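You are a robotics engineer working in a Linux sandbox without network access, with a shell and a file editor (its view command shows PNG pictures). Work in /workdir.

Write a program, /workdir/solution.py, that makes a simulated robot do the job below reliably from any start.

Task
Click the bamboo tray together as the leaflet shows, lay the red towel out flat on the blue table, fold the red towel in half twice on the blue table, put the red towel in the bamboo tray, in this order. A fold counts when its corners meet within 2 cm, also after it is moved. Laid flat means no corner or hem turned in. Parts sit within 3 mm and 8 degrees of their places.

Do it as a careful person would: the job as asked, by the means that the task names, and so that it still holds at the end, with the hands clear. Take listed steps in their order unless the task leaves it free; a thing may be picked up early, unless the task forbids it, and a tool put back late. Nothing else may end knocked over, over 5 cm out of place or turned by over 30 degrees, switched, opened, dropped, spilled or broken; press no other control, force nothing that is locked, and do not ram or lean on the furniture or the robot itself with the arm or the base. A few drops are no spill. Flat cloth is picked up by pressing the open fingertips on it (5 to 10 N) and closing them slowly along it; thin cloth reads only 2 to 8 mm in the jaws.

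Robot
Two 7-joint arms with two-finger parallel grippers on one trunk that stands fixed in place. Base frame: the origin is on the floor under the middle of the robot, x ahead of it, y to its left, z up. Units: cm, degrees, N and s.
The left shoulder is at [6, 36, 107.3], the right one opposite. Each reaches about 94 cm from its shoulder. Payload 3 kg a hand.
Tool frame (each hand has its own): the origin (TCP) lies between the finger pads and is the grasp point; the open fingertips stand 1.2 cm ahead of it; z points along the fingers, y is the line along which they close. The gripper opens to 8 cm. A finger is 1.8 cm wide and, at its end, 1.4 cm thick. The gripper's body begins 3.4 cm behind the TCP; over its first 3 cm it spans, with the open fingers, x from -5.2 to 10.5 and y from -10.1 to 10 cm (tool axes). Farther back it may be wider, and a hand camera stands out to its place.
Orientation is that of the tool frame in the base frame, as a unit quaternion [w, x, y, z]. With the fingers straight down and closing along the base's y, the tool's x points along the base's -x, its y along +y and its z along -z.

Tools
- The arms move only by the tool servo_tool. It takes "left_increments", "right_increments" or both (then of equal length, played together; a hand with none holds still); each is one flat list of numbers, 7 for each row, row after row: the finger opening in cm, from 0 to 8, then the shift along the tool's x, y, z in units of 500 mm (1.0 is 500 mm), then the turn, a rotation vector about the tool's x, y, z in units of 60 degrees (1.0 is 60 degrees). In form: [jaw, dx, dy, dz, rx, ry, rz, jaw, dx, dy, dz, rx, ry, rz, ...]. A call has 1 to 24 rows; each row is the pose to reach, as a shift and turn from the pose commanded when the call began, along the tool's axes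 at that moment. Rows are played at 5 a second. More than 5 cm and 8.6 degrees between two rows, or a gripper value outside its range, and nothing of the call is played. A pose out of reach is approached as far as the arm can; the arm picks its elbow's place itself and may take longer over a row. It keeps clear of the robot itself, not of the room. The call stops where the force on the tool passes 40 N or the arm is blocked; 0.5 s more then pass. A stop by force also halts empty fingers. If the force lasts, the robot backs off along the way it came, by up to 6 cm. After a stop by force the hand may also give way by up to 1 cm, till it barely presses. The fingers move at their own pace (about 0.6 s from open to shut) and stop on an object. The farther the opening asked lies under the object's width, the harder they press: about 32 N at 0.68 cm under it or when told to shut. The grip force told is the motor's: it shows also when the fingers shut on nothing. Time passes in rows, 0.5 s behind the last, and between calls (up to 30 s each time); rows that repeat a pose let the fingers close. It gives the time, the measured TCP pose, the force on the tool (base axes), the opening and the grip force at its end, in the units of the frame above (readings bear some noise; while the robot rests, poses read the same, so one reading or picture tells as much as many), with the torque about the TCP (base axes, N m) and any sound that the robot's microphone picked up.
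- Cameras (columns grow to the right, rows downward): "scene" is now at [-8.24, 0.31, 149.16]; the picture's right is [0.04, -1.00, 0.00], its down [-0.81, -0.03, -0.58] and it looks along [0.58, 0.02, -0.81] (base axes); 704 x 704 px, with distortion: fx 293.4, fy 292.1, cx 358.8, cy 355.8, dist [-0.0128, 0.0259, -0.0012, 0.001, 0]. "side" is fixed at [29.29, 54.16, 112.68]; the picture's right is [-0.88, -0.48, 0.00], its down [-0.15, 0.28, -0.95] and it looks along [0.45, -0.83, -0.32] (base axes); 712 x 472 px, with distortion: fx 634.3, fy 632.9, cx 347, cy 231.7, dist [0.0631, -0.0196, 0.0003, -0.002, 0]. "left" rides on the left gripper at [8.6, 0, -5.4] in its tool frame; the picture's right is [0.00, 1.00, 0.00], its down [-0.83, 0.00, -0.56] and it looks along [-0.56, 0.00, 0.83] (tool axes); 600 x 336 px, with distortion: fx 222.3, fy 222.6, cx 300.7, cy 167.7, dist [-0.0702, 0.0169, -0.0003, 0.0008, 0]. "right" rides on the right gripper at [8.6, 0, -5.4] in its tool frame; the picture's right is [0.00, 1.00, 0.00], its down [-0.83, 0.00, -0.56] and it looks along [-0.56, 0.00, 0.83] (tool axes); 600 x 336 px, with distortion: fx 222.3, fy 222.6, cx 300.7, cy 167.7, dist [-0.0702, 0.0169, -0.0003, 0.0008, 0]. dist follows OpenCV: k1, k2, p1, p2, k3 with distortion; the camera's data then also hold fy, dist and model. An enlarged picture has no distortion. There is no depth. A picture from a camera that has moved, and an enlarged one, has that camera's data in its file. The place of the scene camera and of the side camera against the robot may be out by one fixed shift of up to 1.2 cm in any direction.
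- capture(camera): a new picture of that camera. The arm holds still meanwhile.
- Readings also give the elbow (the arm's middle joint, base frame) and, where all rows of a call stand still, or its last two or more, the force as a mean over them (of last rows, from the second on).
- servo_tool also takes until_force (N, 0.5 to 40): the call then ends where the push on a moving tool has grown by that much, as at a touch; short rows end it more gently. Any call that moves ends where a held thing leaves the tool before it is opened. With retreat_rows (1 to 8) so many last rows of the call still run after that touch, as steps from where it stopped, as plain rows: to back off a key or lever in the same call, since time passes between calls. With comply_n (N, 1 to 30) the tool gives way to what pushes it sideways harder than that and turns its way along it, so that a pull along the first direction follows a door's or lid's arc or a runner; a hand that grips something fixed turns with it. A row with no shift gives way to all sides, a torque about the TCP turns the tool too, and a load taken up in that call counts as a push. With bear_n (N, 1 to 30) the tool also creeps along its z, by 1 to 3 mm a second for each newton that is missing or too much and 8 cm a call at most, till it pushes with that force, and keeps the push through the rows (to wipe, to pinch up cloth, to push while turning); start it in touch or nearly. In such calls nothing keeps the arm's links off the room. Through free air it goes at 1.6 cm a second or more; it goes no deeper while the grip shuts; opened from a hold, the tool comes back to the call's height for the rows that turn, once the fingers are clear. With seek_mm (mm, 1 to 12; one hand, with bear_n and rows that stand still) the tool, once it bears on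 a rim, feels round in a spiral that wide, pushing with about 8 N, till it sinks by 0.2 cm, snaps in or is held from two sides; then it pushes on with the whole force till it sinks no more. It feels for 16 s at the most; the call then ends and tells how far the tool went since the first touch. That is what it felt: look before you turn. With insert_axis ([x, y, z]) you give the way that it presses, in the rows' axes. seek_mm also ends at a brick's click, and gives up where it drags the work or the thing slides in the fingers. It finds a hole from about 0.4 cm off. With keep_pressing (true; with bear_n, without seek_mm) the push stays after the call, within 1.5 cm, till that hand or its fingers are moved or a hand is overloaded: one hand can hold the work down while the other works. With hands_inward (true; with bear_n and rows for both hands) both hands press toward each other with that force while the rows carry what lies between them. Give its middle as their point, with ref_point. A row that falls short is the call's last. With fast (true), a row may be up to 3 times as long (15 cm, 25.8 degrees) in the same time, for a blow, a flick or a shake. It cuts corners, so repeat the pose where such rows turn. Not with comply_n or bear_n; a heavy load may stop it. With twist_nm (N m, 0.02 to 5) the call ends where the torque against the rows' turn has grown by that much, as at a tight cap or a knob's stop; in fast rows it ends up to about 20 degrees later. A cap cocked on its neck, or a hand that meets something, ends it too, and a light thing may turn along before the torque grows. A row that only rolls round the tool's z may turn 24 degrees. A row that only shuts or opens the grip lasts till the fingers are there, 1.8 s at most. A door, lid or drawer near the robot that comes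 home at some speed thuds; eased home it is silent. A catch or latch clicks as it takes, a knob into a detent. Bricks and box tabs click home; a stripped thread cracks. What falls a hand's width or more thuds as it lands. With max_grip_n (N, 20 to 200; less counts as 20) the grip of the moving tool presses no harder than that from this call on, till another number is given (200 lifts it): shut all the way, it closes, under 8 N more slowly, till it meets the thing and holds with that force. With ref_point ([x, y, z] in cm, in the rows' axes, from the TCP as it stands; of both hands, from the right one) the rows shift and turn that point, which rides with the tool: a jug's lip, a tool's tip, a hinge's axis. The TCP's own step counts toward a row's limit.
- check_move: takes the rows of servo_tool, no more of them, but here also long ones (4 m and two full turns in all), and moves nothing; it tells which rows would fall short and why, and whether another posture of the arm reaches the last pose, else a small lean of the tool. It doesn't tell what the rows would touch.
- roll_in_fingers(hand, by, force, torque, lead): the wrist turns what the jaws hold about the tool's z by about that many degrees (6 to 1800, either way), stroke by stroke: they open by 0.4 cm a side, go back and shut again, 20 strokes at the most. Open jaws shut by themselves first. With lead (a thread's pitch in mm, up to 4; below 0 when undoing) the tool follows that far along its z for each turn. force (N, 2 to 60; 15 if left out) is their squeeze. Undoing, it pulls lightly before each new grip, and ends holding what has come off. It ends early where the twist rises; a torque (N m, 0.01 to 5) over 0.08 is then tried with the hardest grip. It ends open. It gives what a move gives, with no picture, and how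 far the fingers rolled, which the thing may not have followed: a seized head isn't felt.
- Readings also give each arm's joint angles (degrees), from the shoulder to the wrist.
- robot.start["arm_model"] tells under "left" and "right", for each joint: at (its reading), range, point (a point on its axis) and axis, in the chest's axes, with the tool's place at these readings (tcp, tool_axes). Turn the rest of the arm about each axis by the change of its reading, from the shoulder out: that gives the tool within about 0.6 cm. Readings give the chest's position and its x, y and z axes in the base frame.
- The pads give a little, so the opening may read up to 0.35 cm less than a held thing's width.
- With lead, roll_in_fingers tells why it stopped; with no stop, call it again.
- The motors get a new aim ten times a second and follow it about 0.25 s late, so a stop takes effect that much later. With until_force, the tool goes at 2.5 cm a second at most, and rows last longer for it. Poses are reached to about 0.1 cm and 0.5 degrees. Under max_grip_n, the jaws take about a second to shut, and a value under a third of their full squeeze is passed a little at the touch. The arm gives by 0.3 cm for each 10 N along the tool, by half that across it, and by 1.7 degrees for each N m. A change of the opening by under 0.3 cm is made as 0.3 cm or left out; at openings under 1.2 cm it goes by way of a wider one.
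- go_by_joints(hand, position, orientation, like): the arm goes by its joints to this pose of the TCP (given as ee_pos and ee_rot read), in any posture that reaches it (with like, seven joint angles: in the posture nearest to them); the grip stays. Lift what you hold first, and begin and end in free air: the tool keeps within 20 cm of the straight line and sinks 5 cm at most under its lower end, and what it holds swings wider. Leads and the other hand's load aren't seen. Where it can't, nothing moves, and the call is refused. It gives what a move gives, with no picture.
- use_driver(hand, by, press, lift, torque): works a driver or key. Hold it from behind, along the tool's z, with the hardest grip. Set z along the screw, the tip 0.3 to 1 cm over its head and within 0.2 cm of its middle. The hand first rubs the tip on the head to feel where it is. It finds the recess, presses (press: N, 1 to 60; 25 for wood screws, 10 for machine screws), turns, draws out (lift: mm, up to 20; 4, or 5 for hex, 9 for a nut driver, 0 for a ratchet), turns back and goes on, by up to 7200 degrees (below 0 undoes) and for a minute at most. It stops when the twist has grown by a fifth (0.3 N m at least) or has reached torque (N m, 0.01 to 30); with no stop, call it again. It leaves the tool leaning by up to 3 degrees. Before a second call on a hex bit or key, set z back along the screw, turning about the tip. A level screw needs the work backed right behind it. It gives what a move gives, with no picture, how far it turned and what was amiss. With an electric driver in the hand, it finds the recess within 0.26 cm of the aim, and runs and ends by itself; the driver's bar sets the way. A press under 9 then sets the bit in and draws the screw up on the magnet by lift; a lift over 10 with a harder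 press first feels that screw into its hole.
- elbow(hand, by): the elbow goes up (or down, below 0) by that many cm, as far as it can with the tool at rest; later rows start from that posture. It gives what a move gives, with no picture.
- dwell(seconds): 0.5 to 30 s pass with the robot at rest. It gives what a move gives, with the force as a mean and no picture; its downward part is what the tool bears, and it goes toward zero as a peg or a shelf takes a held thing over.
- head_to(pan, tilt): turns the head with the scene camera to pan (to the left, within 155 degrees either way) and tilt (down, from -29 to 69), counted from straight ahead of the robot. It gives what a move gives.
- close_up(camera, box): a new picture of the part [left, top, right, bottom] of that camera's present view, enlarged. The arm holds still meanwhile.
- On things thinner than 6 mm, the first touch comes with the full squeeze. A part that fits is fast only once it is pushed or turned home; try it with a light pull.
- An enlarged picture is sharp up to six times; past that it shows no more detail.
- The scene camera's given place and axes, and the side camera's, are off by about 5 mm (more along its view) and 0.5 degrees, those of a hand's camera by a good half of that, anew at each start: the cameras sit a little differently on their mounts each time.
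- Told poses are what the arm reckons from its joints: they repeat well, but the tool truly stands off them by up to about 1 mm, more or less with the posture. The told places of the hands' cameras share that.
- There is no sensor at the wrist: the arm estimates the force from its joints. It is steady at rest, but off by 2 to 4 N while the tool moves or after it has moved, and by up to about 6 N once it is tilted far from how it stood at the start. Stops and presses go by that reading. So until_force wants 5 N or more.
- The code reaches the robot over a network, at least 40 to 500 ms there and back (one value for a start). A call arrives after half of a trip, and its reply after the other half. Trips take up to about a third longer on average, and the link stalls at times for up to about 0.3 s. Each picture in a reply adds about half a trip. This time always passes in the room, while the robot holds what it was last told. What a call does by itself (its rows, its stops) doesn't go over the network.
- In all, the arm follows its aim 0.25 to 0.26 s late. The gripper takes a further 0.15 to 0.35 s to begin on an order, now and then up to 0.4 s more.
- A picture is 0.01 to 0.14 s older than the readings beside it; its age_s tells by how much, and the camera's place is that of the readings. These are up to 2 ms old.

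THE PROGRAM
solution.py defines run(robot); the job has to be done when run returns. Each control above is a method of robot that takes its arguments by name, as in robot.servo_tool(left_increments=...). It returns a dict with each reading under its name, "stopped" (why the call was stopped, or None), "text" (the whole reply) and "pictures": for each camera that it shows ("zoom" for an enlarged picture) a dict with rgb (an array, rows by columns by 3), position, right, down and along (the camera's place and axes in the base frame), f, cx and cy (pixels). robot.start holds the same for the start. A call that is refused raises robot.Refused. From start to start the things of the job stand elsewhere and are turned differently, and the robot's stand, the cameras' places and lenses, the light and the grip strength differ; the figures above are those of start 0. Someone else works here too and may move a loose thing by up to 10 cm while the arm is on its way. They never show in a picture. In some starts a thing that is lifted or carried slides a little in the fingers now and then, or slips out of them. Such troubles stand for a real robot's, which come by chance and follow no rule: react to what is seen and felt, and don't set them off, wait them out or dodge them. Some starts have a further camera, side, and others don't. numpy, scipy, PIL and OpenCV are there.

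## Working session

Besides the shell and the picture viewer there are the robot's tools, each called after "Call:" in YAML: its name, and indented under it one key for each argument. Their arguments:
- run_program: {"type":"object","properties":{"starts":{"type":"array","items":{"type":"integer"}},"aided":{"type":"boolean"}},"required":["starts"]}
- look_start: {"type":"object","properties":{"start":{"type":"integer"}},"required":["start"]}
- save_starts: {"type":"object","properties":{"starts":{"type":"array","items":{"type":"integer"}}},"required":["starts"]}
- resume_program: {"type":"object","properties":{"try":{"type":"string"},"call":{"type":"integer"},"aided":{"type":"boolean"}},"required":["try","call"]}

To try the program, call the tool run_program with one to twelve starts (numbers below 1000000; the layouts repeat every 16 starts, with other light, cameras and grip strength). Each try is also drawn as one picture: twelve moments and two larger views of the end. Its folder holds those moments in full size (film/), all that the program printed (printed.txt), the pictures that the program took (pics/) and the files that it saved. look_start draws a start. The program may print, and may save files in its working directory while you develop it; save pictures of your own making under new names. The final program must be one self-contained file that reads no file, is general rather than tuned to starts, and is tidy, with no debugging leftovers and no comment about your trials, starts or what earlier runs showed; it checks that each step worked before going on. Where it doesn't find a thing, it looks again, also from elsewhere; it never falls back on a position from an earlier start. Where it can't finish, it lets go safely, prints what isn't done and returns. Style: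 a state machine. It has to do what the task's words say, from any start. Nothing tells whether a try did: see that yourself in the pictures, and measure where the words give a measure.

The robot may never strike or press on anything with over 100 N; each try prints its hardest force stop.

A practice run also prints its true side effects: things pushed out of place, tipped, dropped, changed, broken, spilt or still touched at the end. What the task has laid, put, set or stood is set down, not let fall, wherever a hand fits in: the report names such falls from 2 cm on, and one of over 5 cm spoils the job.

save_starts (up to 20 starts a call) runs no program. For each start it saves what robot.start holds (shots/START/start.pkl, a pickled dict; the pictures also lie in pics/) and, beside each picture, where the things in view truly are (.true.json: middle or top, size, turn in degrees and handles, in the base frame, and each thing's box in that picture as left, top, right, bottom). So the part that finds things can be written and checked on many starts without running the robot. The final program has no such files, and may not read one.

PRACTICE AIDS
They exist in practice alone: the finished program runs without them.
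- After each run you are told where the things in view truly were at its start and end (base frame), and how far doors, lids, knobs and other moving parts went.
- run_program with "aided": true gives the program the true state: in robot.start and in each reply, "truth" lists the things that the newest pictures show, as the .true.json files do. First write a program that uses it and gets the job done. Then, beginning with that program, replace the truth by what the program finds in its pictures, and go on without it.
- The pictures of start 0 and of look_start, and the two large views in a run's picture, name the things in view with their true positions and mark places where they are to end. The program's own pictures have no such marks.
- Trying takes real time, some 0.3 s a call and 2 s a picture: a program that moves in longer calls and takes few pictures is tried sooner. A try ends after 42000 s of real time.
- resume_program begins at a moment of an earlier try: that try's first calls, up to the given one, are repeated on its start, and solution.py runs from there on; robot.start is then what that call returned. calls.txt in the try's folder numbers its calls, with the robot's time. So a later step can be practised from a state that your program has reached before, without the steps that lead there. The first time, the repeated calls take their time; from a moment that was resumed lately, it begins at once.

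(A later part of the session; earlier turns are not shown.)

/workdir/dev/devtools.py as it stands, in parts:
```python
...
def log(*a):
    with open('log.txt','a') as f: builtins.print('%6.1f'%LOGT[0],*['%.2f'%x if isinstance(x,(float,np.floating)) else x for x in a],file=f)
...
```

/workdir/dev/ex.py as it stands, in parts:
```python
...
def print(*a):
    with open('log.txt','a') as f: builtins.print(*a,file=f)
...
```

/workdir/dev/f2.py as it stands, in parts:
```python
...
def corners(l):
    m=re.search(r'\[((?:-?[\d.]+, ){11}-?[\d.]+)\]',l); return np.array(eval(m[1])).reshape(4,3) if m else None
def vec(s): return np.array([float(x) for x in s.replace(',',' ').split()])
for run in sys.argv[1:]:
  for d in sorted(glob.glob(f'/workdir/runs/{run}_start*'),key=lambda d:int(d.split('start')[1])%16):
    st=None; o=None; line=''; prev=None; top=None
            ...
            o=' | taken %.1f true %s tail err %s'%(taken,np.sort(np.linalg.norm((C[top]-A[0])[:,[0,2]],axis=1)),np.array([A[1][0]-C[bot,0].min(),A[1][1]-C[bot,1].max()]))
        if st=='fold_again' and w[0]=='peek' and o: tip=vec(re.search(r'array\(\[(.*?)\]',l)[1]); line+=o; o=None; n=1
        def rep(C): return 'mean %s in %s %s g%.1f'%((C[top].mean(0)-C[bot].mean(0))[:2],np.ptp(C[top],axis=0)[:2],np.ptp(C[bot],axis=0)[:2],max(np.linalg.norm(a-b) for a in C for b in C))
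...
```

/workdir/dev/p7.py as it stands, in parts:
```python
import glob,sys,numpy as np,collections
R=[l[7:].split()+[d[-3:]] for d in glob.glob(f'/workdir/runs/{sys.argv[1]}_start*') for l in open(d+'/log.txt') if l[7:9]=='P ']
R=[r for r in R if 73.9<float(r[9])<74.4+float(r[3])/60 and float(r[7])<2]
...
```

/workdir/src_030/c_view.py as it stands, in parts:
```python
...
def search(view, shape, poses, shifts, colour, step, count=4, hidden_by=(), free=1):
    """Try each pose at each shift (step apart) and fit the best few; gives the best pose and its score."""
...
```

View /workdir/dev/m.png

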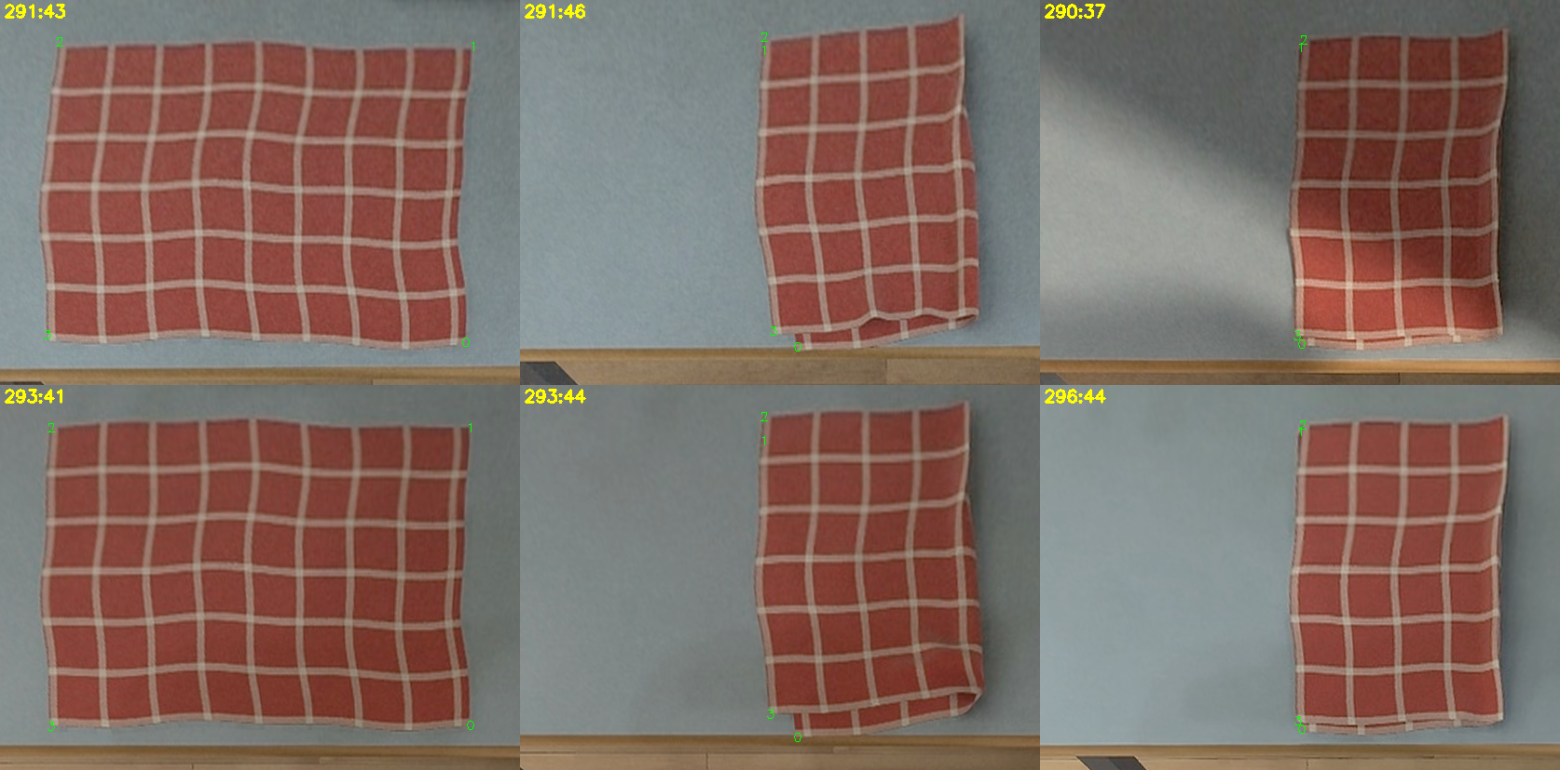

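```bash
cd /workdir/dev; cat > f1.py <<'E'
"""f1.py RUN...: where the crease was pinched against the true middle line, and what came of it"""
import sys,re,glob,numpy as np
np.set_printoptions(precision=2,suppress=True,linewidth=200,floatmode='fixed',sign=' ')
def corners(l):
    m=re.search(r'\[((?:-?[\d.]+, ){11}-?[\d.]+)\]',l); return np.array(eval(m[1])).reshape(4,3) if m else None
def vec(s): return np.array([float(x) for x in s.replace(',',' ').split()])
for run in sys.argv[1:]:
  for d in sorted(glob.glob(f'/workdir/runs/{run}_start*'),key=lambda d:int(d.split('start')[1])%16):
    st=None; C0=None; k=0; np_=0
    for l in open(d+'/log.txt'):
        w=l[7:].split()
        if not w: continue
        if w[0]=='==': st=w[1]; k=0; np_=0; continue
        C=corners(l)
        if w[0]=='seen' and C is not None and not(st=='fold' and k==1): C0=C; S=vec(re.search(r'\[(.*?)\]',l)[1]).reshape(4,2) if 'true' in l else None
        if st=='fold' and w[0]=='pinch': np_+=1; pw=re.findall(r'\), ([\d.]+)[,)]',l) if np_==1 else pw
        if st=='fold' and w[0]=='peek' and k==0 and C is not None and C0 is not None:
            T=[vec(x) for x in re.findall(r'array\(\[(.*?)\]',l)[:2]]; k=1; A=C0.copy(); B=C.copy(); SS=S
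        if st=='fold' and w[0]=='seen' and k==1 and C is not None:
            k=2; L=(A[2]+A[3]-A[0]-A[1]); L/=np.linalg.norm(L); sg=np.sign(L[1]); P=sorted([(1,2),(0,3)],key=lambda p:-A[p[0],0]-A[p[1],0])
            if len(T)<2: continue
            face=np.sign(np.cross(A[1]-A[0],A[3]-A[0])[2]); m=[(A[a]+A[b])/2 for a,b in P]; u=(m[0]-m[1])/np.linalg.norm(m[0]-m[1]); n=np.cross([0,0,1],u)
            off=np.array([(t-m[1])@n for t in T]); ins=np.array([(m[0]-T[0])@u,(T[1]-m[1])@u])
            P=[p if sg>0 else p[::-1] for p in P]
            print(d[-12:].replace('_start',' '),'face %+d%+d'%(face,sg),'off far/near',off,'inset',ins.round(1),'n',np_,'/'.join(pw),'drawn',*['%.1f/%.1f'%((B[a]-A[a])@n,(A[b]-B[b])@n) for a,b in P],'| top-bot dy %5.1f %5.1f dx %.1f'%(*[(C[b]-C[a])[1] for a,b in P],np.mean([(C[b]-C[a])[0] for a,b in P])))
E
python3 f1.py 022 024 025 026 027 028 029 030 032 2>&1 | cut -c1-170
```

```text
024 241 face +1+1 off far/near [-0.15  0.26] inset [ 0.80  3.20] n 1 0.24/0.44 drawn 1.8/2.4 2.2/1.9 | top-bot dy  -0.4   2.0 dx 1.1
024 242 face +1+1 off far/near [ 0.11  0.34] inset [ 1.00  3.30] n 1 0.25/0.47 drawn 2.2/2.1 2.2/2.1 | top-bot dy  -0.3   0.4 dx 0.7
024 243 face +1+1 off far/near [ 0.05 -0.05] inset [ 0.90  3.30] n 1 0.24/0.24 drawn 1.9/2.2 2.1/1.9 | top-bot dy  -0.3   0.2 dx 0.3
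024 244 face +1-1 off far/near [-0.03  0.05] inset [ 1.80  3.10] n 2 0.23/0.0 drawn 2.3/2.3 2.3/2.2 | top-bot dy   0.2   0.9 dx 0.8
024 246 face -1+1 off far/near [ 0.33  0.26] inset [ 1.60  1.60] n 1 0.22/0.25 drawn 2.1/2.1 2.1/1.9 | top-bot dy   0.0  -0.2 dx -1.4
027 256 face +1+1 off far/near [ 0.39  0.25] inset [ 0.70  4.80] n 2 0.27/0.0 drawn 1.2/1.8 4.8/1.9 | top-bot dy  47.2  44.4 dx 1.3
027 256 face +1+1 off far/near [ 0.32  0.36] inset [ 1.30  3.90] n 1 0.86/0.56 drawn 2.6/1.4 3.7/1.2 | top-bot dy  46.3  44.8 dx 2.4
027 256 face +1+1 off far/near [ 0.21  0.04] inset [ 2.80  3.60] n 2 0.0/0.2 drawn 1.8/1.8 2.0/1.5 | top-bot dy  -1.2   1.0 dx 1.4
027 257 face +1+1 off far/near [-0.16  0.36] inset [ 0.50  5.10] n 2 0.17/0.0 drawn 0.5/2.1 3.9/-0.2 | top-bot dy  46.1  45.6 dx 11.3
027 257 face +1+1 off far/near [ 0.11  0.39] inset [ 3.30  3.80] n 2 0.0/0.23 drawn 1.5/1.8 5.1/1.6 | top-bot dy   0.3   0.8 dx 0.8
027 261 face +1+1 off far/near [ 0.18  0.11] inset [ 0.40  3.00] n 1 0.34/0.29 drawn 1.9/2.0 2.3/2.1 | top-bot dy  -0.3   0.4 dx 0.9
027 262 face -1-1 off far/near [ 0.01  0.32] inset [-0.20  3.00] n 1 0.29/0.24 drawn 2.1/1.9 2.1/1.6 | top-bot dy   0.4  -0.2 dx -0.9
027 269 face -1-1 off far/near [ 0.02  0.33] inset [ 0.30  3.40] n 1 0.35/0.24 drawn 2.2/2.3 2.3/1.7 | top-bot dy   1.0   0.9 dx -0.5
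030 276 face +1-1 off far/near [ 0.24 -0.22] inset [ 1.70  1.50] n 1 0.46/0.27 drawn 1.9/2.0 2.1/2.0 | top-bot dy  45.3  45.1 dx 0.6
032 288 face +1+1 off far/near [ 0.31 -0.22] inset [ 1.60  2.80] n 1 0.28/0.28 drawn 2.0/2.5 2.1/2.2 | top-bot dy  -0.2   0.4 dx 0.8
032 289 face +1+1 off far/near [ 0.51 -0.33] inset [ 3.10  2.80] n 2 0.16/0.23 drawn 2.4/6.0 2.0/2.8 | top-bot dy  -4.0   0.3 dx 3.4
032 290 face +1+1 off far/near [ 0.21 -0.43] inset [ 1.20  2.70] n 1 0.28/0.28 drawn 2.2/2.2 2.2/2.3 | top-bot dy  -0.3   0.5 dx 1.0
032 291 face +1+1 off far/near [ 0.61 -0.68] inset [ 1.90  2.60] n 1 0.27/0.24 drawn 1.9/2.1 1.9/2.7 | top-bot dy  -0.1   2.8 dx 1.8
032 293 face +1+1 off far/near [ 0.27 -0.80] inset [ 1.30  3.10] n 1 0.23/0.25 drawn 2.0/1.9 1.9/4.7 | top-bot dy   0.0   3.2 dx 2.9
032 296 face +1+1 off far/near [ 0.36 -0.22] inset [ 1.40  2.60] n 1 0.28/0.22 drawn 2.1/2.1 2.3/2.2 | top-bot dy  -0.3   0.5 dx 0.9
032 300 face +1+1 off far/near [ 0.26 -0.63] inset [ 0.80  3.20] n 1 0.22/0.22 drawn 2.0/2.2 1.4/2.7 | top-bot dy  -0.4   0.3 dx 1.1
032 302 face +1+1 off far/near [ 0.31 -0.48] inset [ 1.80  2.50] n 1 0.27/0.29 drawn 2.2/2.1 2.3/2.4 | top-bot dy  -0.2   0.3 dx 0.8
```

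```bash
cd /workdir/dev; python3 flat.py 032 294:41,45,49,53,57,61 289:55,59 297:46,50,52,56,60,64,66,68 303:41,45,51,55,59,63 292:59 293:67 -w 390 -c 4; grep -A1 "towel 4[59]" ../runs/032_start294/log.txt | cut -c1-220
```

```text
 442.5   towel 45 0.98 [48.36 33.51 46.74 35.09] [ 1.    3.69 16.56  2.38] 0.62
 442.5    seen [ 44.68  33.75  41.43 -14.5   74.93 -15.25  79.68  31.25] true [79.8, 30.8, 74.2, 44.9, 33.9, 74.1, 41.3, -14.6, 74.1, 71.8, -14.6, 74.1] 75.80 0.98
--
 491.7   towel 49 0.97 [47.3  31.   46.17 35.04] [ 0.88  7.56 11.44  2.88] 0.46
 491.7    seen [ 39.68  37.5   37.43  -9.75  68.43 -10.    74.68  35.75] true [74.6, 35.6, 74.2, 39.6, 37.5, 74.1, 39.1, -11.3, 71.2, 65.7, -8.2, 75.1] 76.70 0.94
```

View /workdir/dev/m.png

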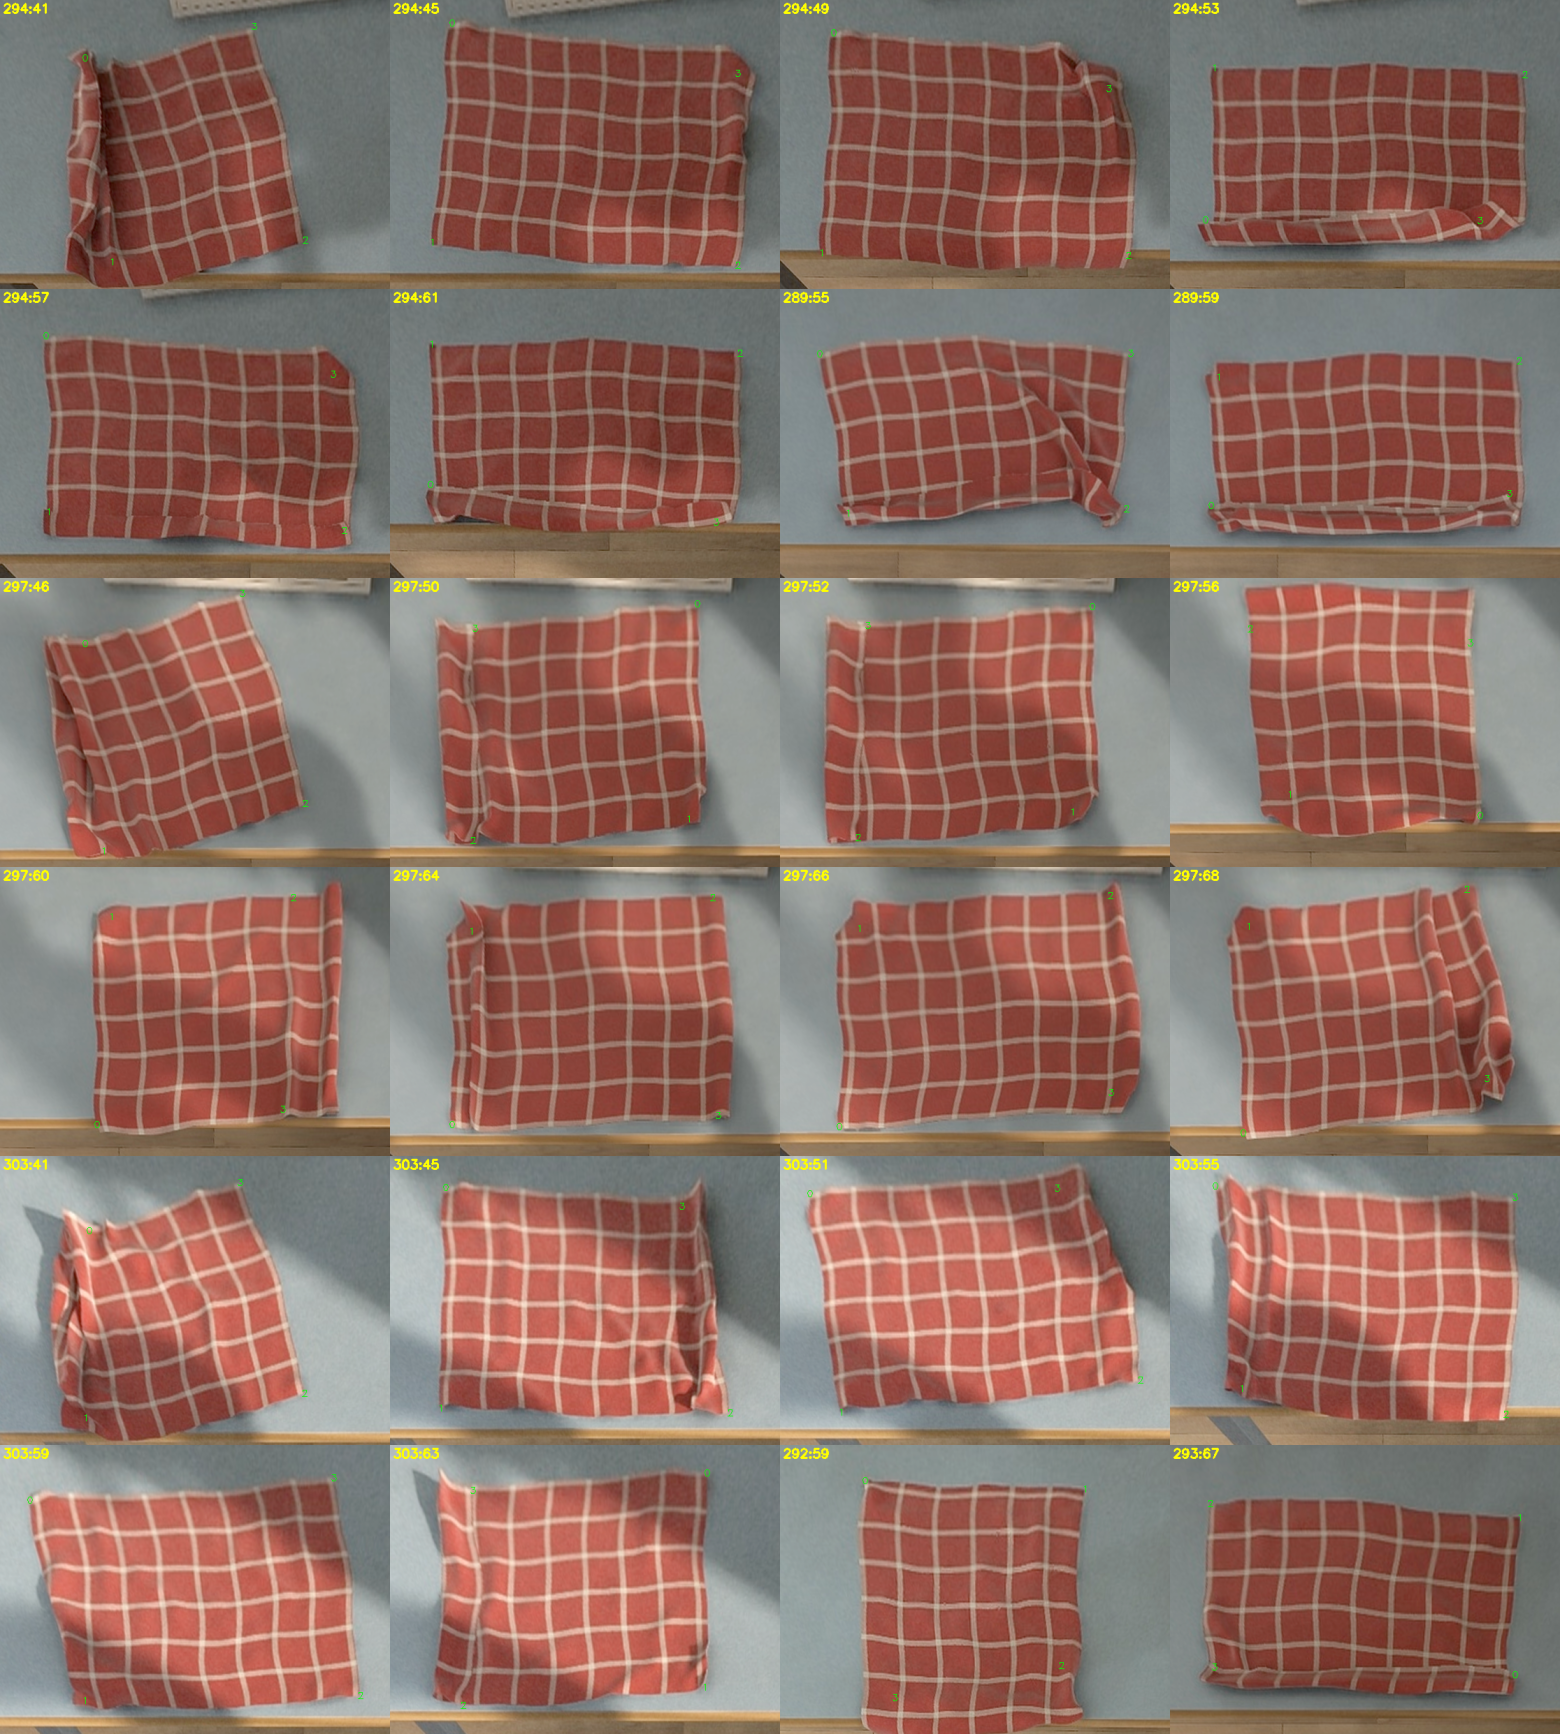

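```bash
cd /workdir/dev; ls ../runs | cut -c1-3 | uniq -c | tr '\n' ' '; for r in 024 025 026 027 028 029 030; do for d in ../runs/${r}_start*; do [ -f $d/log.txt ] || continue; s=${d##*start}; t=$(grep -E "^ *[0-9.]+   towel " $d/log.txt | awk '{printf "%s:%s ", $3,$4}' | cut -c1-90); case "$t" in *:0.2[2-5]\ *) echo $r $s $t;; esac; done; done; sed -n '/^class Outline/,$p' ../src/d_find.py
```

```text
      1 002       1 003       3 005      10 007      12 008       4 009       6 011      12 012      12 013       3 014       1 015       1 016      12 017      12 018       1 019       2 020      12 021      12 022       1 023      12 024       1 025       1 026      12 027       1 028      12 029      12 030      12 031      12 032 024 244 45:0.23 48:0.26 52:0.61 55:0.66 57:0.65 60:0.84 62:1.01 65:0.52 66:0.52 70:0.28 71:0.26 75
024 246 36:0.24 40:0.62 43:0.58 46:0.66 49:0.72 52:0.96 53:1.01 56:0.51 57:0.51 61:0.28 62:0.27 66
024 247 38:0.24 42:0.66 44:0.90 47:0.91 50:0.82 53:0.65 56:0.72 58:0.68
024 249 36:0.24 40:0.63 43:0.62 46:0.59 48:0.57 50:0.16 53:0.25
024 250 34:0.24 38:0.58 40:0.91 43:0.89 45:0.92 47:0.92 49:0.88 52:0.95 55:0.93 57:0.89
024 251 38:0.24 42:0.60 45:0.69 47:0.27 51:0.73 54:0.66 57:0.60 60:0.73
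024 253 36:0.24 40:0.62 43:0.66 46:0.73 49:0.55 52:0.66 54:0.26 57:0.24
024 255 36:0.24 40:0.69 43:0.56 46:0.68 49:0.71 52:0.67 55:0.68 57:0.88 60:0.75
027 257 34:1.03 36:0.97 37:0.98 38:1.01 39:1.02 42:0.51 43:0.50 47:0.27 48:0.25 52:0.25 58:0.15 64
027 260 34:0.23 39:0.70 43:0.86 47:0.91 51:0.70 55:0.74 58:0.23 63:0.60 67:0.36
027 261 36:1.02 46:0.99 47:0.99 48:1.02 51:0.52 52:0.50 56:0.27 57:0.25 61:0.25 65:0.26
027 262 42:0.23 47:0.71 51:0.73 55:0.96 59:0.99 60:1.00 61:1.01 64:0.52 65:0.50 69:0.28 70:0.27 74
027 263 38:0.24 42:0.21 46:0.20 49:0.20 52:0.20 55:0.20 58:0.20 61:0.20 64:0.20
027 264 36:0.98 40:0.96 43:0.24 46:0.24 51:0.49 55:0.63 59:0.67 63:0.84 67:0.71
027 265 41:0.24 46:0.71 50:0.76 54:0.93 58:0.80 60:0.81 64:0.78 68:0.77 72:0.75
027 266 45:0.24 50:0.74 54:0.79 57:0.28 62:0.59 66:0.85 70:0.85
027 267 34:0.24 39:0.71 43:0.84 47:0.90 51:0.54 55:0.79 59:0.64 63:0.84 67:0.81
027 269 36:0.24 41:0.73 43:0.73 47:0.74 51:0.87 55:0.91 59:0.97 60:1.02 63:0.52 64:0.51 68:0.28
027 271 36:0.24 41:0.72 45:0.79 49:0.92 52:0.26 55:0.26 58:0.26 63:0.53
028 262 3:0.23 8:0.75
030 273 34:1.03 37:0.23 42:0.61 46:0.92 50:0.86 54:0.80 58:0.73 62:0.92 66:0.95
030 274 34:1.03 37:0.25 40:0.25 44:0.19 49:0.63 53:0.83 57:0.62 61:0.71
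030 276 34:0.23 39:0.71 43:0.98 44:0.99 45:0.98 46:0.99 48:0.93 49:0.93 50:0.99 54:0.52 58:0.77 62
030 278 48:0.23 53:0.39 58:0.74 62:0.88 66:0.88 70:0.61 74:0.78
030 279 34:0.23 39:0.70 43:0.94 44:0.98 45:0.99 46:0.99 47:0.99 51:0.50 54:0.24 59:0.74 63:0.64
030 282 48:0.24 53:0.32 58:0.48 62:0.35 67:0.80 71:0.57 75:0.58 79:0.62
030 283 34:0.24 39:0.67
030 285 36:0.24 40:0.22 45:0.62 49:0.71
030 287 37:0.24 43:0.43 49:0.50 55:0.50 61:0.50 67:0.50 73:0.50 79:0.50
class Outline:
    """The towel as it shows from above: its area, its four outermost corners in turn and how it fills them."""

    def __init__(self, view, place, height=TOP, step=0.25):
        xs, ys = np.arange(place.front - 12, place.front + 72, step), np.arange(-85, 85, step)
        points = grid(xs, ys, [height]).reshape(len(xs), len(ys), 3)
        uv = view.project(points).astype(np.float32)
        red, blue = (cv2.remap(view.colour(name).astype(np.float32), uv, None, cv2.INTER_LINEAR) > 0.5
                     for name in ("towel", "table"))
        red = cv2.morphologyEx(red.astype(np.uint8), cv2.MORPH_OPEN, disc(1))
        hem = (cv2.dilate(red, disc(1.3 / step)) > 0) & ~blue & place.bare(points, 0.4)
        mask = cv2.morphologyEx(red | hem, cv2.MORPH_CLOSE, disc(0.8 / step))
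        rims, _ = cv2.findContours(mask, cv2.RETR_EXTERNAL, cv2.CHAIN_APPROX_NONE)
        rim = max(rims, key=cv2.contourArea, default=None)
        if rim is None or cv2.contourArea(rim) * step ** 2 < 60:
            raise Trouble("the towel is not in sight")
        self.cloth = points[cv2.drawContours(0 * mask, [rim], 0, 1, -1) > 0]
        self.rim = points[rim[:, 0, 1], rim[:, 0, 0]]
        self.area = len(self.cloth) * step ** 2
        self.corners = widest_four(self.rim[cv2.convexHull(rim, returnPoints=False)[:, 0]])
        self.sides = np.linalg.norm(np.roll(self.corners, -1, 0) - self.corners, axis=1)
        self.first = int(self.sides[1::2].sum() > self.sides[::2].sum())        # the first long side
        within = np.linalg.norm(self.cloth - self.corners[:, None], axis=2) < 7
        self.flaws = np.abs(within.sum(1) * step ** 2 - 43)
        self.dent = -Prism(self.corners - Z * 50, Z * 100).distance(self.rim).min()

    def square_corner(self, k):
        """A corner of an outline that lies square to the table, from the two edges that meet in it."""
        near = self.rim[np.linalg.norm(self.rim - self.corners[k], axis=1) < 6]
        outward = toward(135 + 90 * k).round() + Z
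        return np.sort(near * outward, 0)[-len(near) // 3:].mean(0) * outward
```

```bash
cd /workdir/dev; python3 flat.py 030 276:43,44 279:43,47 -w 390 -c 4; cp m.png m1.png; python3 flat.py 027 260:43,47 262:51,55 265:50,54 267:43,47 269:51,55 271:45,49 -w 390 -c 4; cp m.png m2.png;  python3 flat.py 032 294:45 297:50 303:45 292:51 -w 390 -c 4; python3 -c "
import cv2,numpy as np
cv2.imwrite('m.png',np.vstack([cv2.imread(f) for f in ('m1.png','m2.png','m.png')]))"; python3 flat.py --help 2>/dev/null | head -1; for s in 294 297 303; do grep -E "hold|  pinch|peek|  lay|stretched" ../runs/032_start$s/log.txt | sed -n '/Hold/,$p' | sed -n '8,16p' | cut -c1-230; echo; done
```

```text
 379.4   hold Hold([61.32  8.62 75.01] way 14 span 28.5 (0, 180) lean [-10.  -2. -19.  -5.]) trailing 1
 398.3   pinch [('left', array([75.14, 12.11, 74.95]), 0.18, [4, 56, 18]), ('right', array([47.51,  5.21, 74.95]), 0.29, [68, 38, -20])]
 398.3    peek 42 [array([75.14, 12.11, 74.95]), array([47.51,  5.21, 74.95])] [74.3, 35.9, 74.8, 41.9, 31.5, 74.1, 44.9, 2.9, 74.5, 77.5, 8.8, 74.1] 77.60 0.68
 405.2   stretched 30.67 0.14 0.29
 405.2    peek 43 [array([ 73.78,   6.57, 123.94]), array([ 44.  ,  -0.77, 124.05])] [77.7, 6.1, 79.9, 44.1, -0.2, 79.6, 42.2, -1.5, 121.2, 72.8, 3.6, 119.0] 124.40 0.09
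 405.2   lay Hold([58.88 -8.   75.01] way 0 span 30.2 (0, 180) lean [-20.  -0. -20.   0.]) 3
 421.7    peek 44 [array([73.91, -8.06, 75.04]), array([43.66, -8.03, 74.98])] [77.5, 34.4, 74.2, 42.7, 35.0, 74.1, 41.2, -9.7, 74.1, 71.7, -8.2, 74.2] 76.00 0.92
 442.5   hold Hold([46.64  9.38 74.7 ] way 86 span 42.4 (0, 180) lean [ 0.  0. -0. -0.]) trailing 3
 459.3   pinch [('left', array([47.94, 30.55, 74.61]), 0.29, [35, 25, -20]), ('right', array([ 45.22, -11.76,  74.66]), 0.22, [18, 26, 10])]

 374.0   hold Hold([62.8   9.7  75.01] way 17 span 28.7 (0, 180) lean [-10.  -3. -19.  -6.]) trailing 1
 393.4   pinch [('left', array([76.49, 13.88, 74.85]), 0.24, [4, 57, 18]), ('right', array([49.06,  5.56, 75.01]), 0.3, [58, 38, -16])]
 393.4    peek 47 [array([76.49, 13.88, 74.85]), array([49.06,  5.56, 75.01])] [72.5, 35.8, 74.9, 39.7, 32.4, 74.0, 46.5, 3.4, 74.7, 79.2, 11.4, 74.1] 77.40 0.68
 400.2   stretched 29.88 0.24 0.27
 400.2    peek 48 [array([ 73.35,   7.34, 124.05]), array([ 44.8 ,  -1.43, 123.99])] [78.0, 9.0, 82.2, 44.5, 0.7, 80.7, 42.5, -2.7, 121.8, 75.6, 4.4, 124.8] 125.70 0.11
 400.2   lay Hold([58.91 34.5  75.  ] way 0 span 29.4 (0, 180) lean [ -0.   0.   0. -21.]) 1
 417.0    peek 49 [array([73.52, 34.7 , 74.98]), array([44.25, 34.53, 75.15])] [78.7, -3.9, 74.2, 44.5, -2.5, 74.1, 41.2, 33.6, 75.3, 74.7, 31.2, 74.3] 77.00 0.84
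 460.1   hold Hold([61.62 -1.15 75.01] way 177 span 28.0 (0, 180) lean [-20.   1. -20.   1.]) trailing 1
 478.0   pinch [('left', array([47.62, -0.48, 75.18]), 0.18, [40, 33, -2]), ('right', array([75.58, -1.73, 74.98]), 0.21, [164, -93, -104])]

 419.3   hold Hold([62.24  9.57 75.01] way 17 span 28.8 (0, 180) lean [-10.  -3. -19.  -6.]) trailing 1
 436.7   pinch [('left', array([75.98, 13.81, 74.82]), 0.0, [4, 56, 17]), ('right', array([48.45,  5.3 , 75.  ]), 0.23, [64, 38, -18])]
 451.6   pinch [('left', array([74.45, 14.5 , 74.89]), 0.25, [3, 54, 17])]
 451.6    peek 42 [array([74.45, 14.5 , 74.89]), array([48.45,  5.3 , 75.  ])] [72.4, 35.1, 74.1, 42.6, 35.2, 74.1, 45.6, 3.2, 74.7, 79.0, 11.0, 74.1] 78.20 0.67
 459.1   stretched 28.25 0.25 0.23
 459.1    peek 43 [array([ 72.54,   7.72, 124.04]), array([ 45.88,  -1.63, 123.99])] [78.4, 11.0, 84.4, 46.7, -0.7, 81.8, 43.2, -2.3, 121.7, 76.0, 7.7, 119.6] 126.20 0.08
right hand would fall short: row 6 (row 6: the arm is stretched; short by 2.9 cm and 1.0 degrees; another posture of the arm reaches the last pose)
 459.1   lay Hold([59.12 -8.   75.01] way 0 span 27.8 (0, 180) lean [-20.  -0. -20.   0.]) 3
 476.1    peek 44 [array([72.97, -7.96, 75.03]), array([45.26, -7.92, 75.03])] [79.5, 30.6, 74.1, 44.6, 32.6, 74.1, 41.8, -8.8, 74.5, 75.5, -5.1, 74.1] 77.00 0.85
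```

View /workdir/dev/m.png

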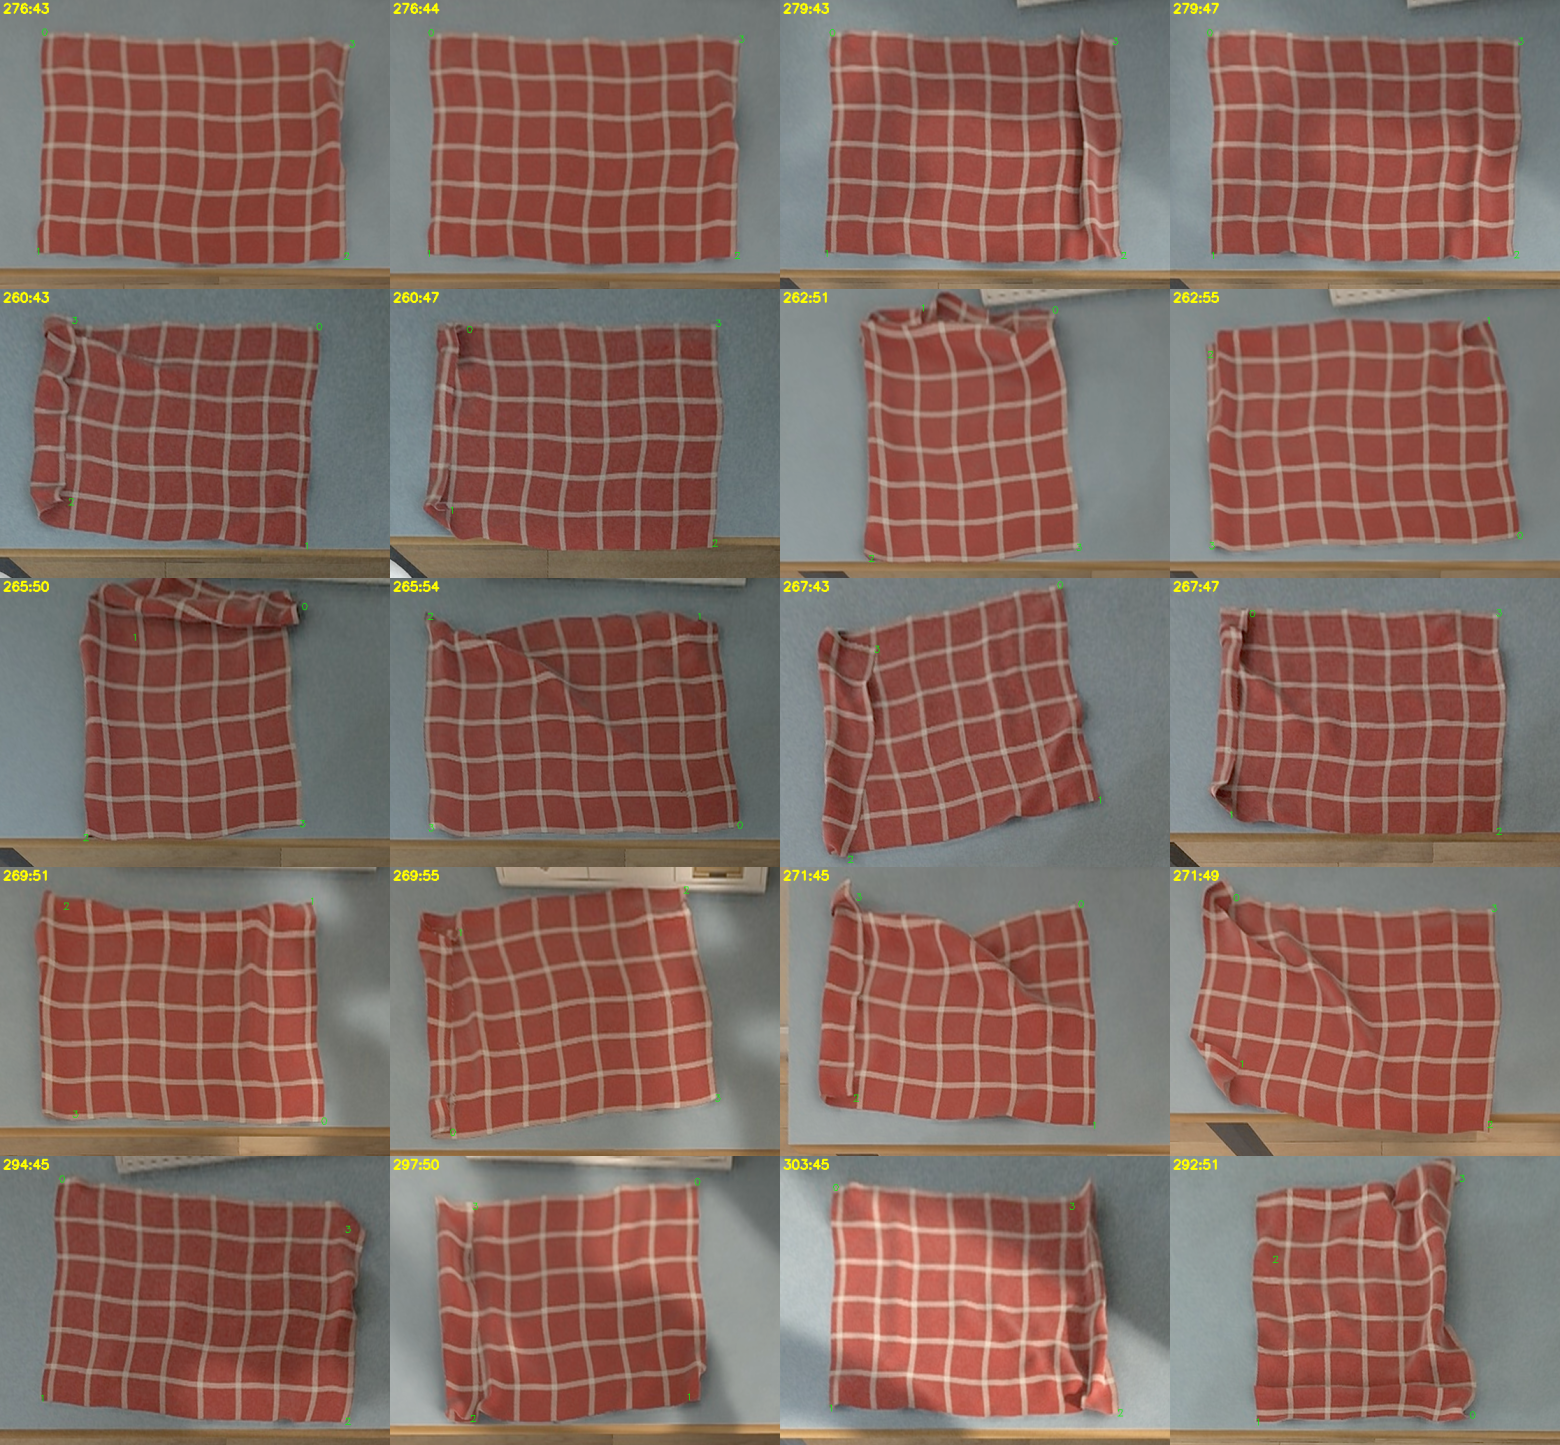

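```bash
cd /workdir/runs; for s in 289 292 293 296 297; do echo "== $s"; grep -B4 -A1 "its limit" 032_start$s/log.txt | sed 's/np.float64//g; s/array//g' | cut -c1-250; done; echo; sed -n '/CLOTH/,/TROUBLE/p' 032_start292/log.txt | sed 's/np.float64//g; s/array//g' | cut -c1-250 | tail -14
```

```text
== 289
 314.2    seen [ 29.86  11.25  30.86 -13.25  65.86 -15.5   64.36  10.25] true [28.8, 11.2, 73.5, 64.3, 10.2, 74.1, 67.3, 6.0, 74.1, 32.5, 11.3, 74.2] 76.30 0.54 GAPS [35.5, 38.9, 5.2, 3.8, 31.8, 35.2]
 314.2   front edge [28.28 11.39 74.  ] [ 29.33 -13.25  74.  ] depth [37.6  36.69] front 30.36
 314.2 == draw_to_edge 4
 320.1     down [((0.15), (5.3)), ((0.11), (3.2))] 
 321.9      ! {} ['stopped in row 7 (left hand): the force on the tool passed its limit at 48 N (the readings are from after the '] [] 
 321.9     bore [(([33.12,  9.09, 74.47]), (2.5), 1.27), (([ 33.33, -10.56,  74.36]), (11.3), 1.33)]
--
 367.7 == spread 4
 367.7    option -3.17 Hold([37.21 -4.38 74.85] way 90 span 23.2 (0, 180) lean [ 0. 10. -0. -0.])
 367.7   hold Hold([37.21 -4.38 74.85] way 90 span 23.2 (0, 180) lean [ 0. 10. -0. -0.]) trailing None
 375.2     down [((0.18), (5.0)), ((0.26), (5.6))] 
 376.6      ! {} ['stopped in row 3 (right hand): the force on the tool passed its limit at 57 N (the readings are from after the'] [] 
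 376.6     bore [(([37.3 ,  7.22, 74.37]), (2.6), 2.28), (([ 37.19, -15.98,  74.31]), (2.4), 2.28)]
== 292
right hand would fall short: row 4 (row 4: the arm would meet the other arm; short by 1.8 cm and 1.0 degrees; another posture of the arm reaches th
 512.0    option -5.73 Hold([53.12 13.58 75.01] way 174 span 25.9 (0, 180) lean [-20.   2. -20.   2.])
 512.0   hold Hold([53.12 13.58 75.01] way 174 span 25.9 (0, 180) lean [-20.   2. -20.   2.]) trailing 1
 521.2     down [((0.13), (2.6)), ((0.28), (4.5))] 
 522.5      ! {} ['stopped in row 2 (left hand): the force on the tool passed its limit at 67 N (the readings are from after the '] [] 
 522.5     bore [(([40.17, 15.05, 74.47]), (1.5), 4.48), (([66.09, 12.19, 74.63]), (-0.1), 4.5)]
== 293
 527.2 == spread 4
 527.2    option -11.87 Hold([58.56  9.86 74.7 ] way 88 span 34.5 (0, 180) lean [ 0.  0. -0. -0.])
 527.2   hold Hold([58.56  9.86 74.7 ] way 88 span 34.5 (0, 180) lean [ 0.  0. -0. -0.]) trailing 2
 530.5      ! joints [] [] [('left', [68.03, 35.98, 99.97], [1, 16, -1, 108, 0, 56, 0]), ('right', [34.98, -50.04, 107.99], [28, -60, -44, 153, -38, 81, 9])]
 537.3      ! {'until_force': 25} ['stopped in row 3 (left hand): the force on the tool passed its limit at 54 N (the readings are from after the '] [] 
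 537.3     down [((0.25), (1.5)), ((0.31), (1.6))] stopped in row 3 (left hand): the force on the tool passed its limit at 54 N (the readings are from after the stop); the commanded pose is now the measured one
 545.2     bore [(([59.14, 27.09, 74.25]), (9.4), 1.52), (([58.02, -7.28, 74.29]), (10.2), 0.46)]
== 296
 294.7   towel 40 1.03 [49.54 35.42 49.3  35.36] [1.81 0.94 1.19 4.06] 0.98
 294.7    seen [37.31 42.   48.56 -6.25 83.06  1.75 71.81 49.75] true [48.6, -6.7, 74.1, 83.0, 1.6, 74.1, 71.5, 50.3, 74.1, 37.0, 41.9, 74.1] 74.20 1.00
 294.7 == drag 4
 294.7    option -1.14 Hold([45.08 18.37 74.7 ] way 103 span 44.5 (90, 90) lean [-0. -0. -0. -0.])
 302.6      ! {'until_force': 25} ['stopped in row 4 (left hand): the force on the tool passed its limit at 50 N (the readings are from after the '] [] 
 302.6     down [((0.27), (0.8)), ((0.26), (0.0))] stopped in row 4 (left hand): the force on the tool passed its limit at 50 N (the readings are from after the stop); the commanded pose is now the measured one
 305.1      ! {} ['stopped in row 10 (left hand): the force on the tool passed its limit at 69 N (the readings are from after the'] [('left', ([2.28, 7.83])), ('right', ([6.47, 7.39]))] [('left', [40.15, 38.64, 75.49], [-5, 18, -1, 162, -5, -1, 7]), 
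 305.1     bore [(([40.15, 38.64, 74.29]), (0.9), 1.32), (([46.02, -5.62, 74.21]), (5.9), 1.32)]
== 297
 444.4   slack [ 7.6   7.38  7.63  0.61 -0.63 -0.61] 0 1
 444.4 == smooth 4
 444.4    option -14.71 Hold([45.57 16.87 74.7 ] way 92 span 39.3 (0, 180) lean [-0.  0.  0. -0.])
 452.9     down [((0.29), (7.0)), ((0.28), (8.3))] 
 455.3      ! {} ['stopped in row 9 (left hand): the force on the tool passed its limit at 43 N (the readings are from after the '] [] 
 455.3     bore [(([44.86, 40.04, 74.06]), (1.3), 1.23), (([46.4 , -6.33, 74.28]), (-0.1), 1.29)]

 314.7   towel 34 0.23 [19.54 20.4  16.82 15.76] [ 6.25  1.62 13.   14.06] 0.71
 314.7    seen [51.85 30.25 50.6  10.75 70.85 13.25 67.6  29.75] true [49.6, 30.2, 76.2, 51.1, 10.4, 74.1, 70.0, 12.7, 74.5, 70.1, 26.8, 74.1] 80.20 0.23
 314.7 == spread 4
 319.3   from above [50.85 30.   49.6  10.75 68.85 11.25 72.1  24.  ] [ 1.44  0.88 17.12  1.38]
 322.4    option -3.61 Hold([52.02 20.26 75.01] way 86 span 16.3 (0, 180) lean [  1.  10.  -1. -20.])
 322.4   hold Hold([52.02 20.26 75.01] way 86 span 16.3 (0, 180) lean [  1.  10.  -1. -20.]) trailing None
 329.8     down [((0.18), (4.5)), ((0.34), (8.9))] 
 338.1     bore [(([52.61, 28.52, 74.32]), (8.1), 0.5), (([51.61, 12.13, 74.71]), (7.8), 0.58)]
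 339.8   pinch [('left', ([52.5 , 28.43, 74.97]), 0.46, [32, 28, -20]), ('right', ([51.41, 12.04, 75.16]), 0.34, [33, 44, 14])]
 339.8    peek 36 [([52.5 , 28.43, 74.97]), ([51.41, 12.04, 75.16])] [51.1, 30.0, 74.6, 49.2, 10.9, 74.1, 70.5, 11.7, 74.6, 70.2, 26.8, 74.1] 79.30 0.26
 349.7   stretched 30.95 0.30 0.34
 349.7    peek 37 [([ 55.17,  18.42, 123.95]), ([ 53.04, -12.46, 123.94])] [49.6, -9.0, 95.4, 52.1, -14.4, 118.2, 47.9, -23.8, 93.8, 53.3, -24.6, 79.9] 126.20 0.13
 349.7   lay Hold([52.25 34.5  75.  ] way 0 span 30.4 (0, 180) lean [ -0.   0.   0. -21.]) 1
 355.6 TROUBLE the towel has slipped out of the fingers
```

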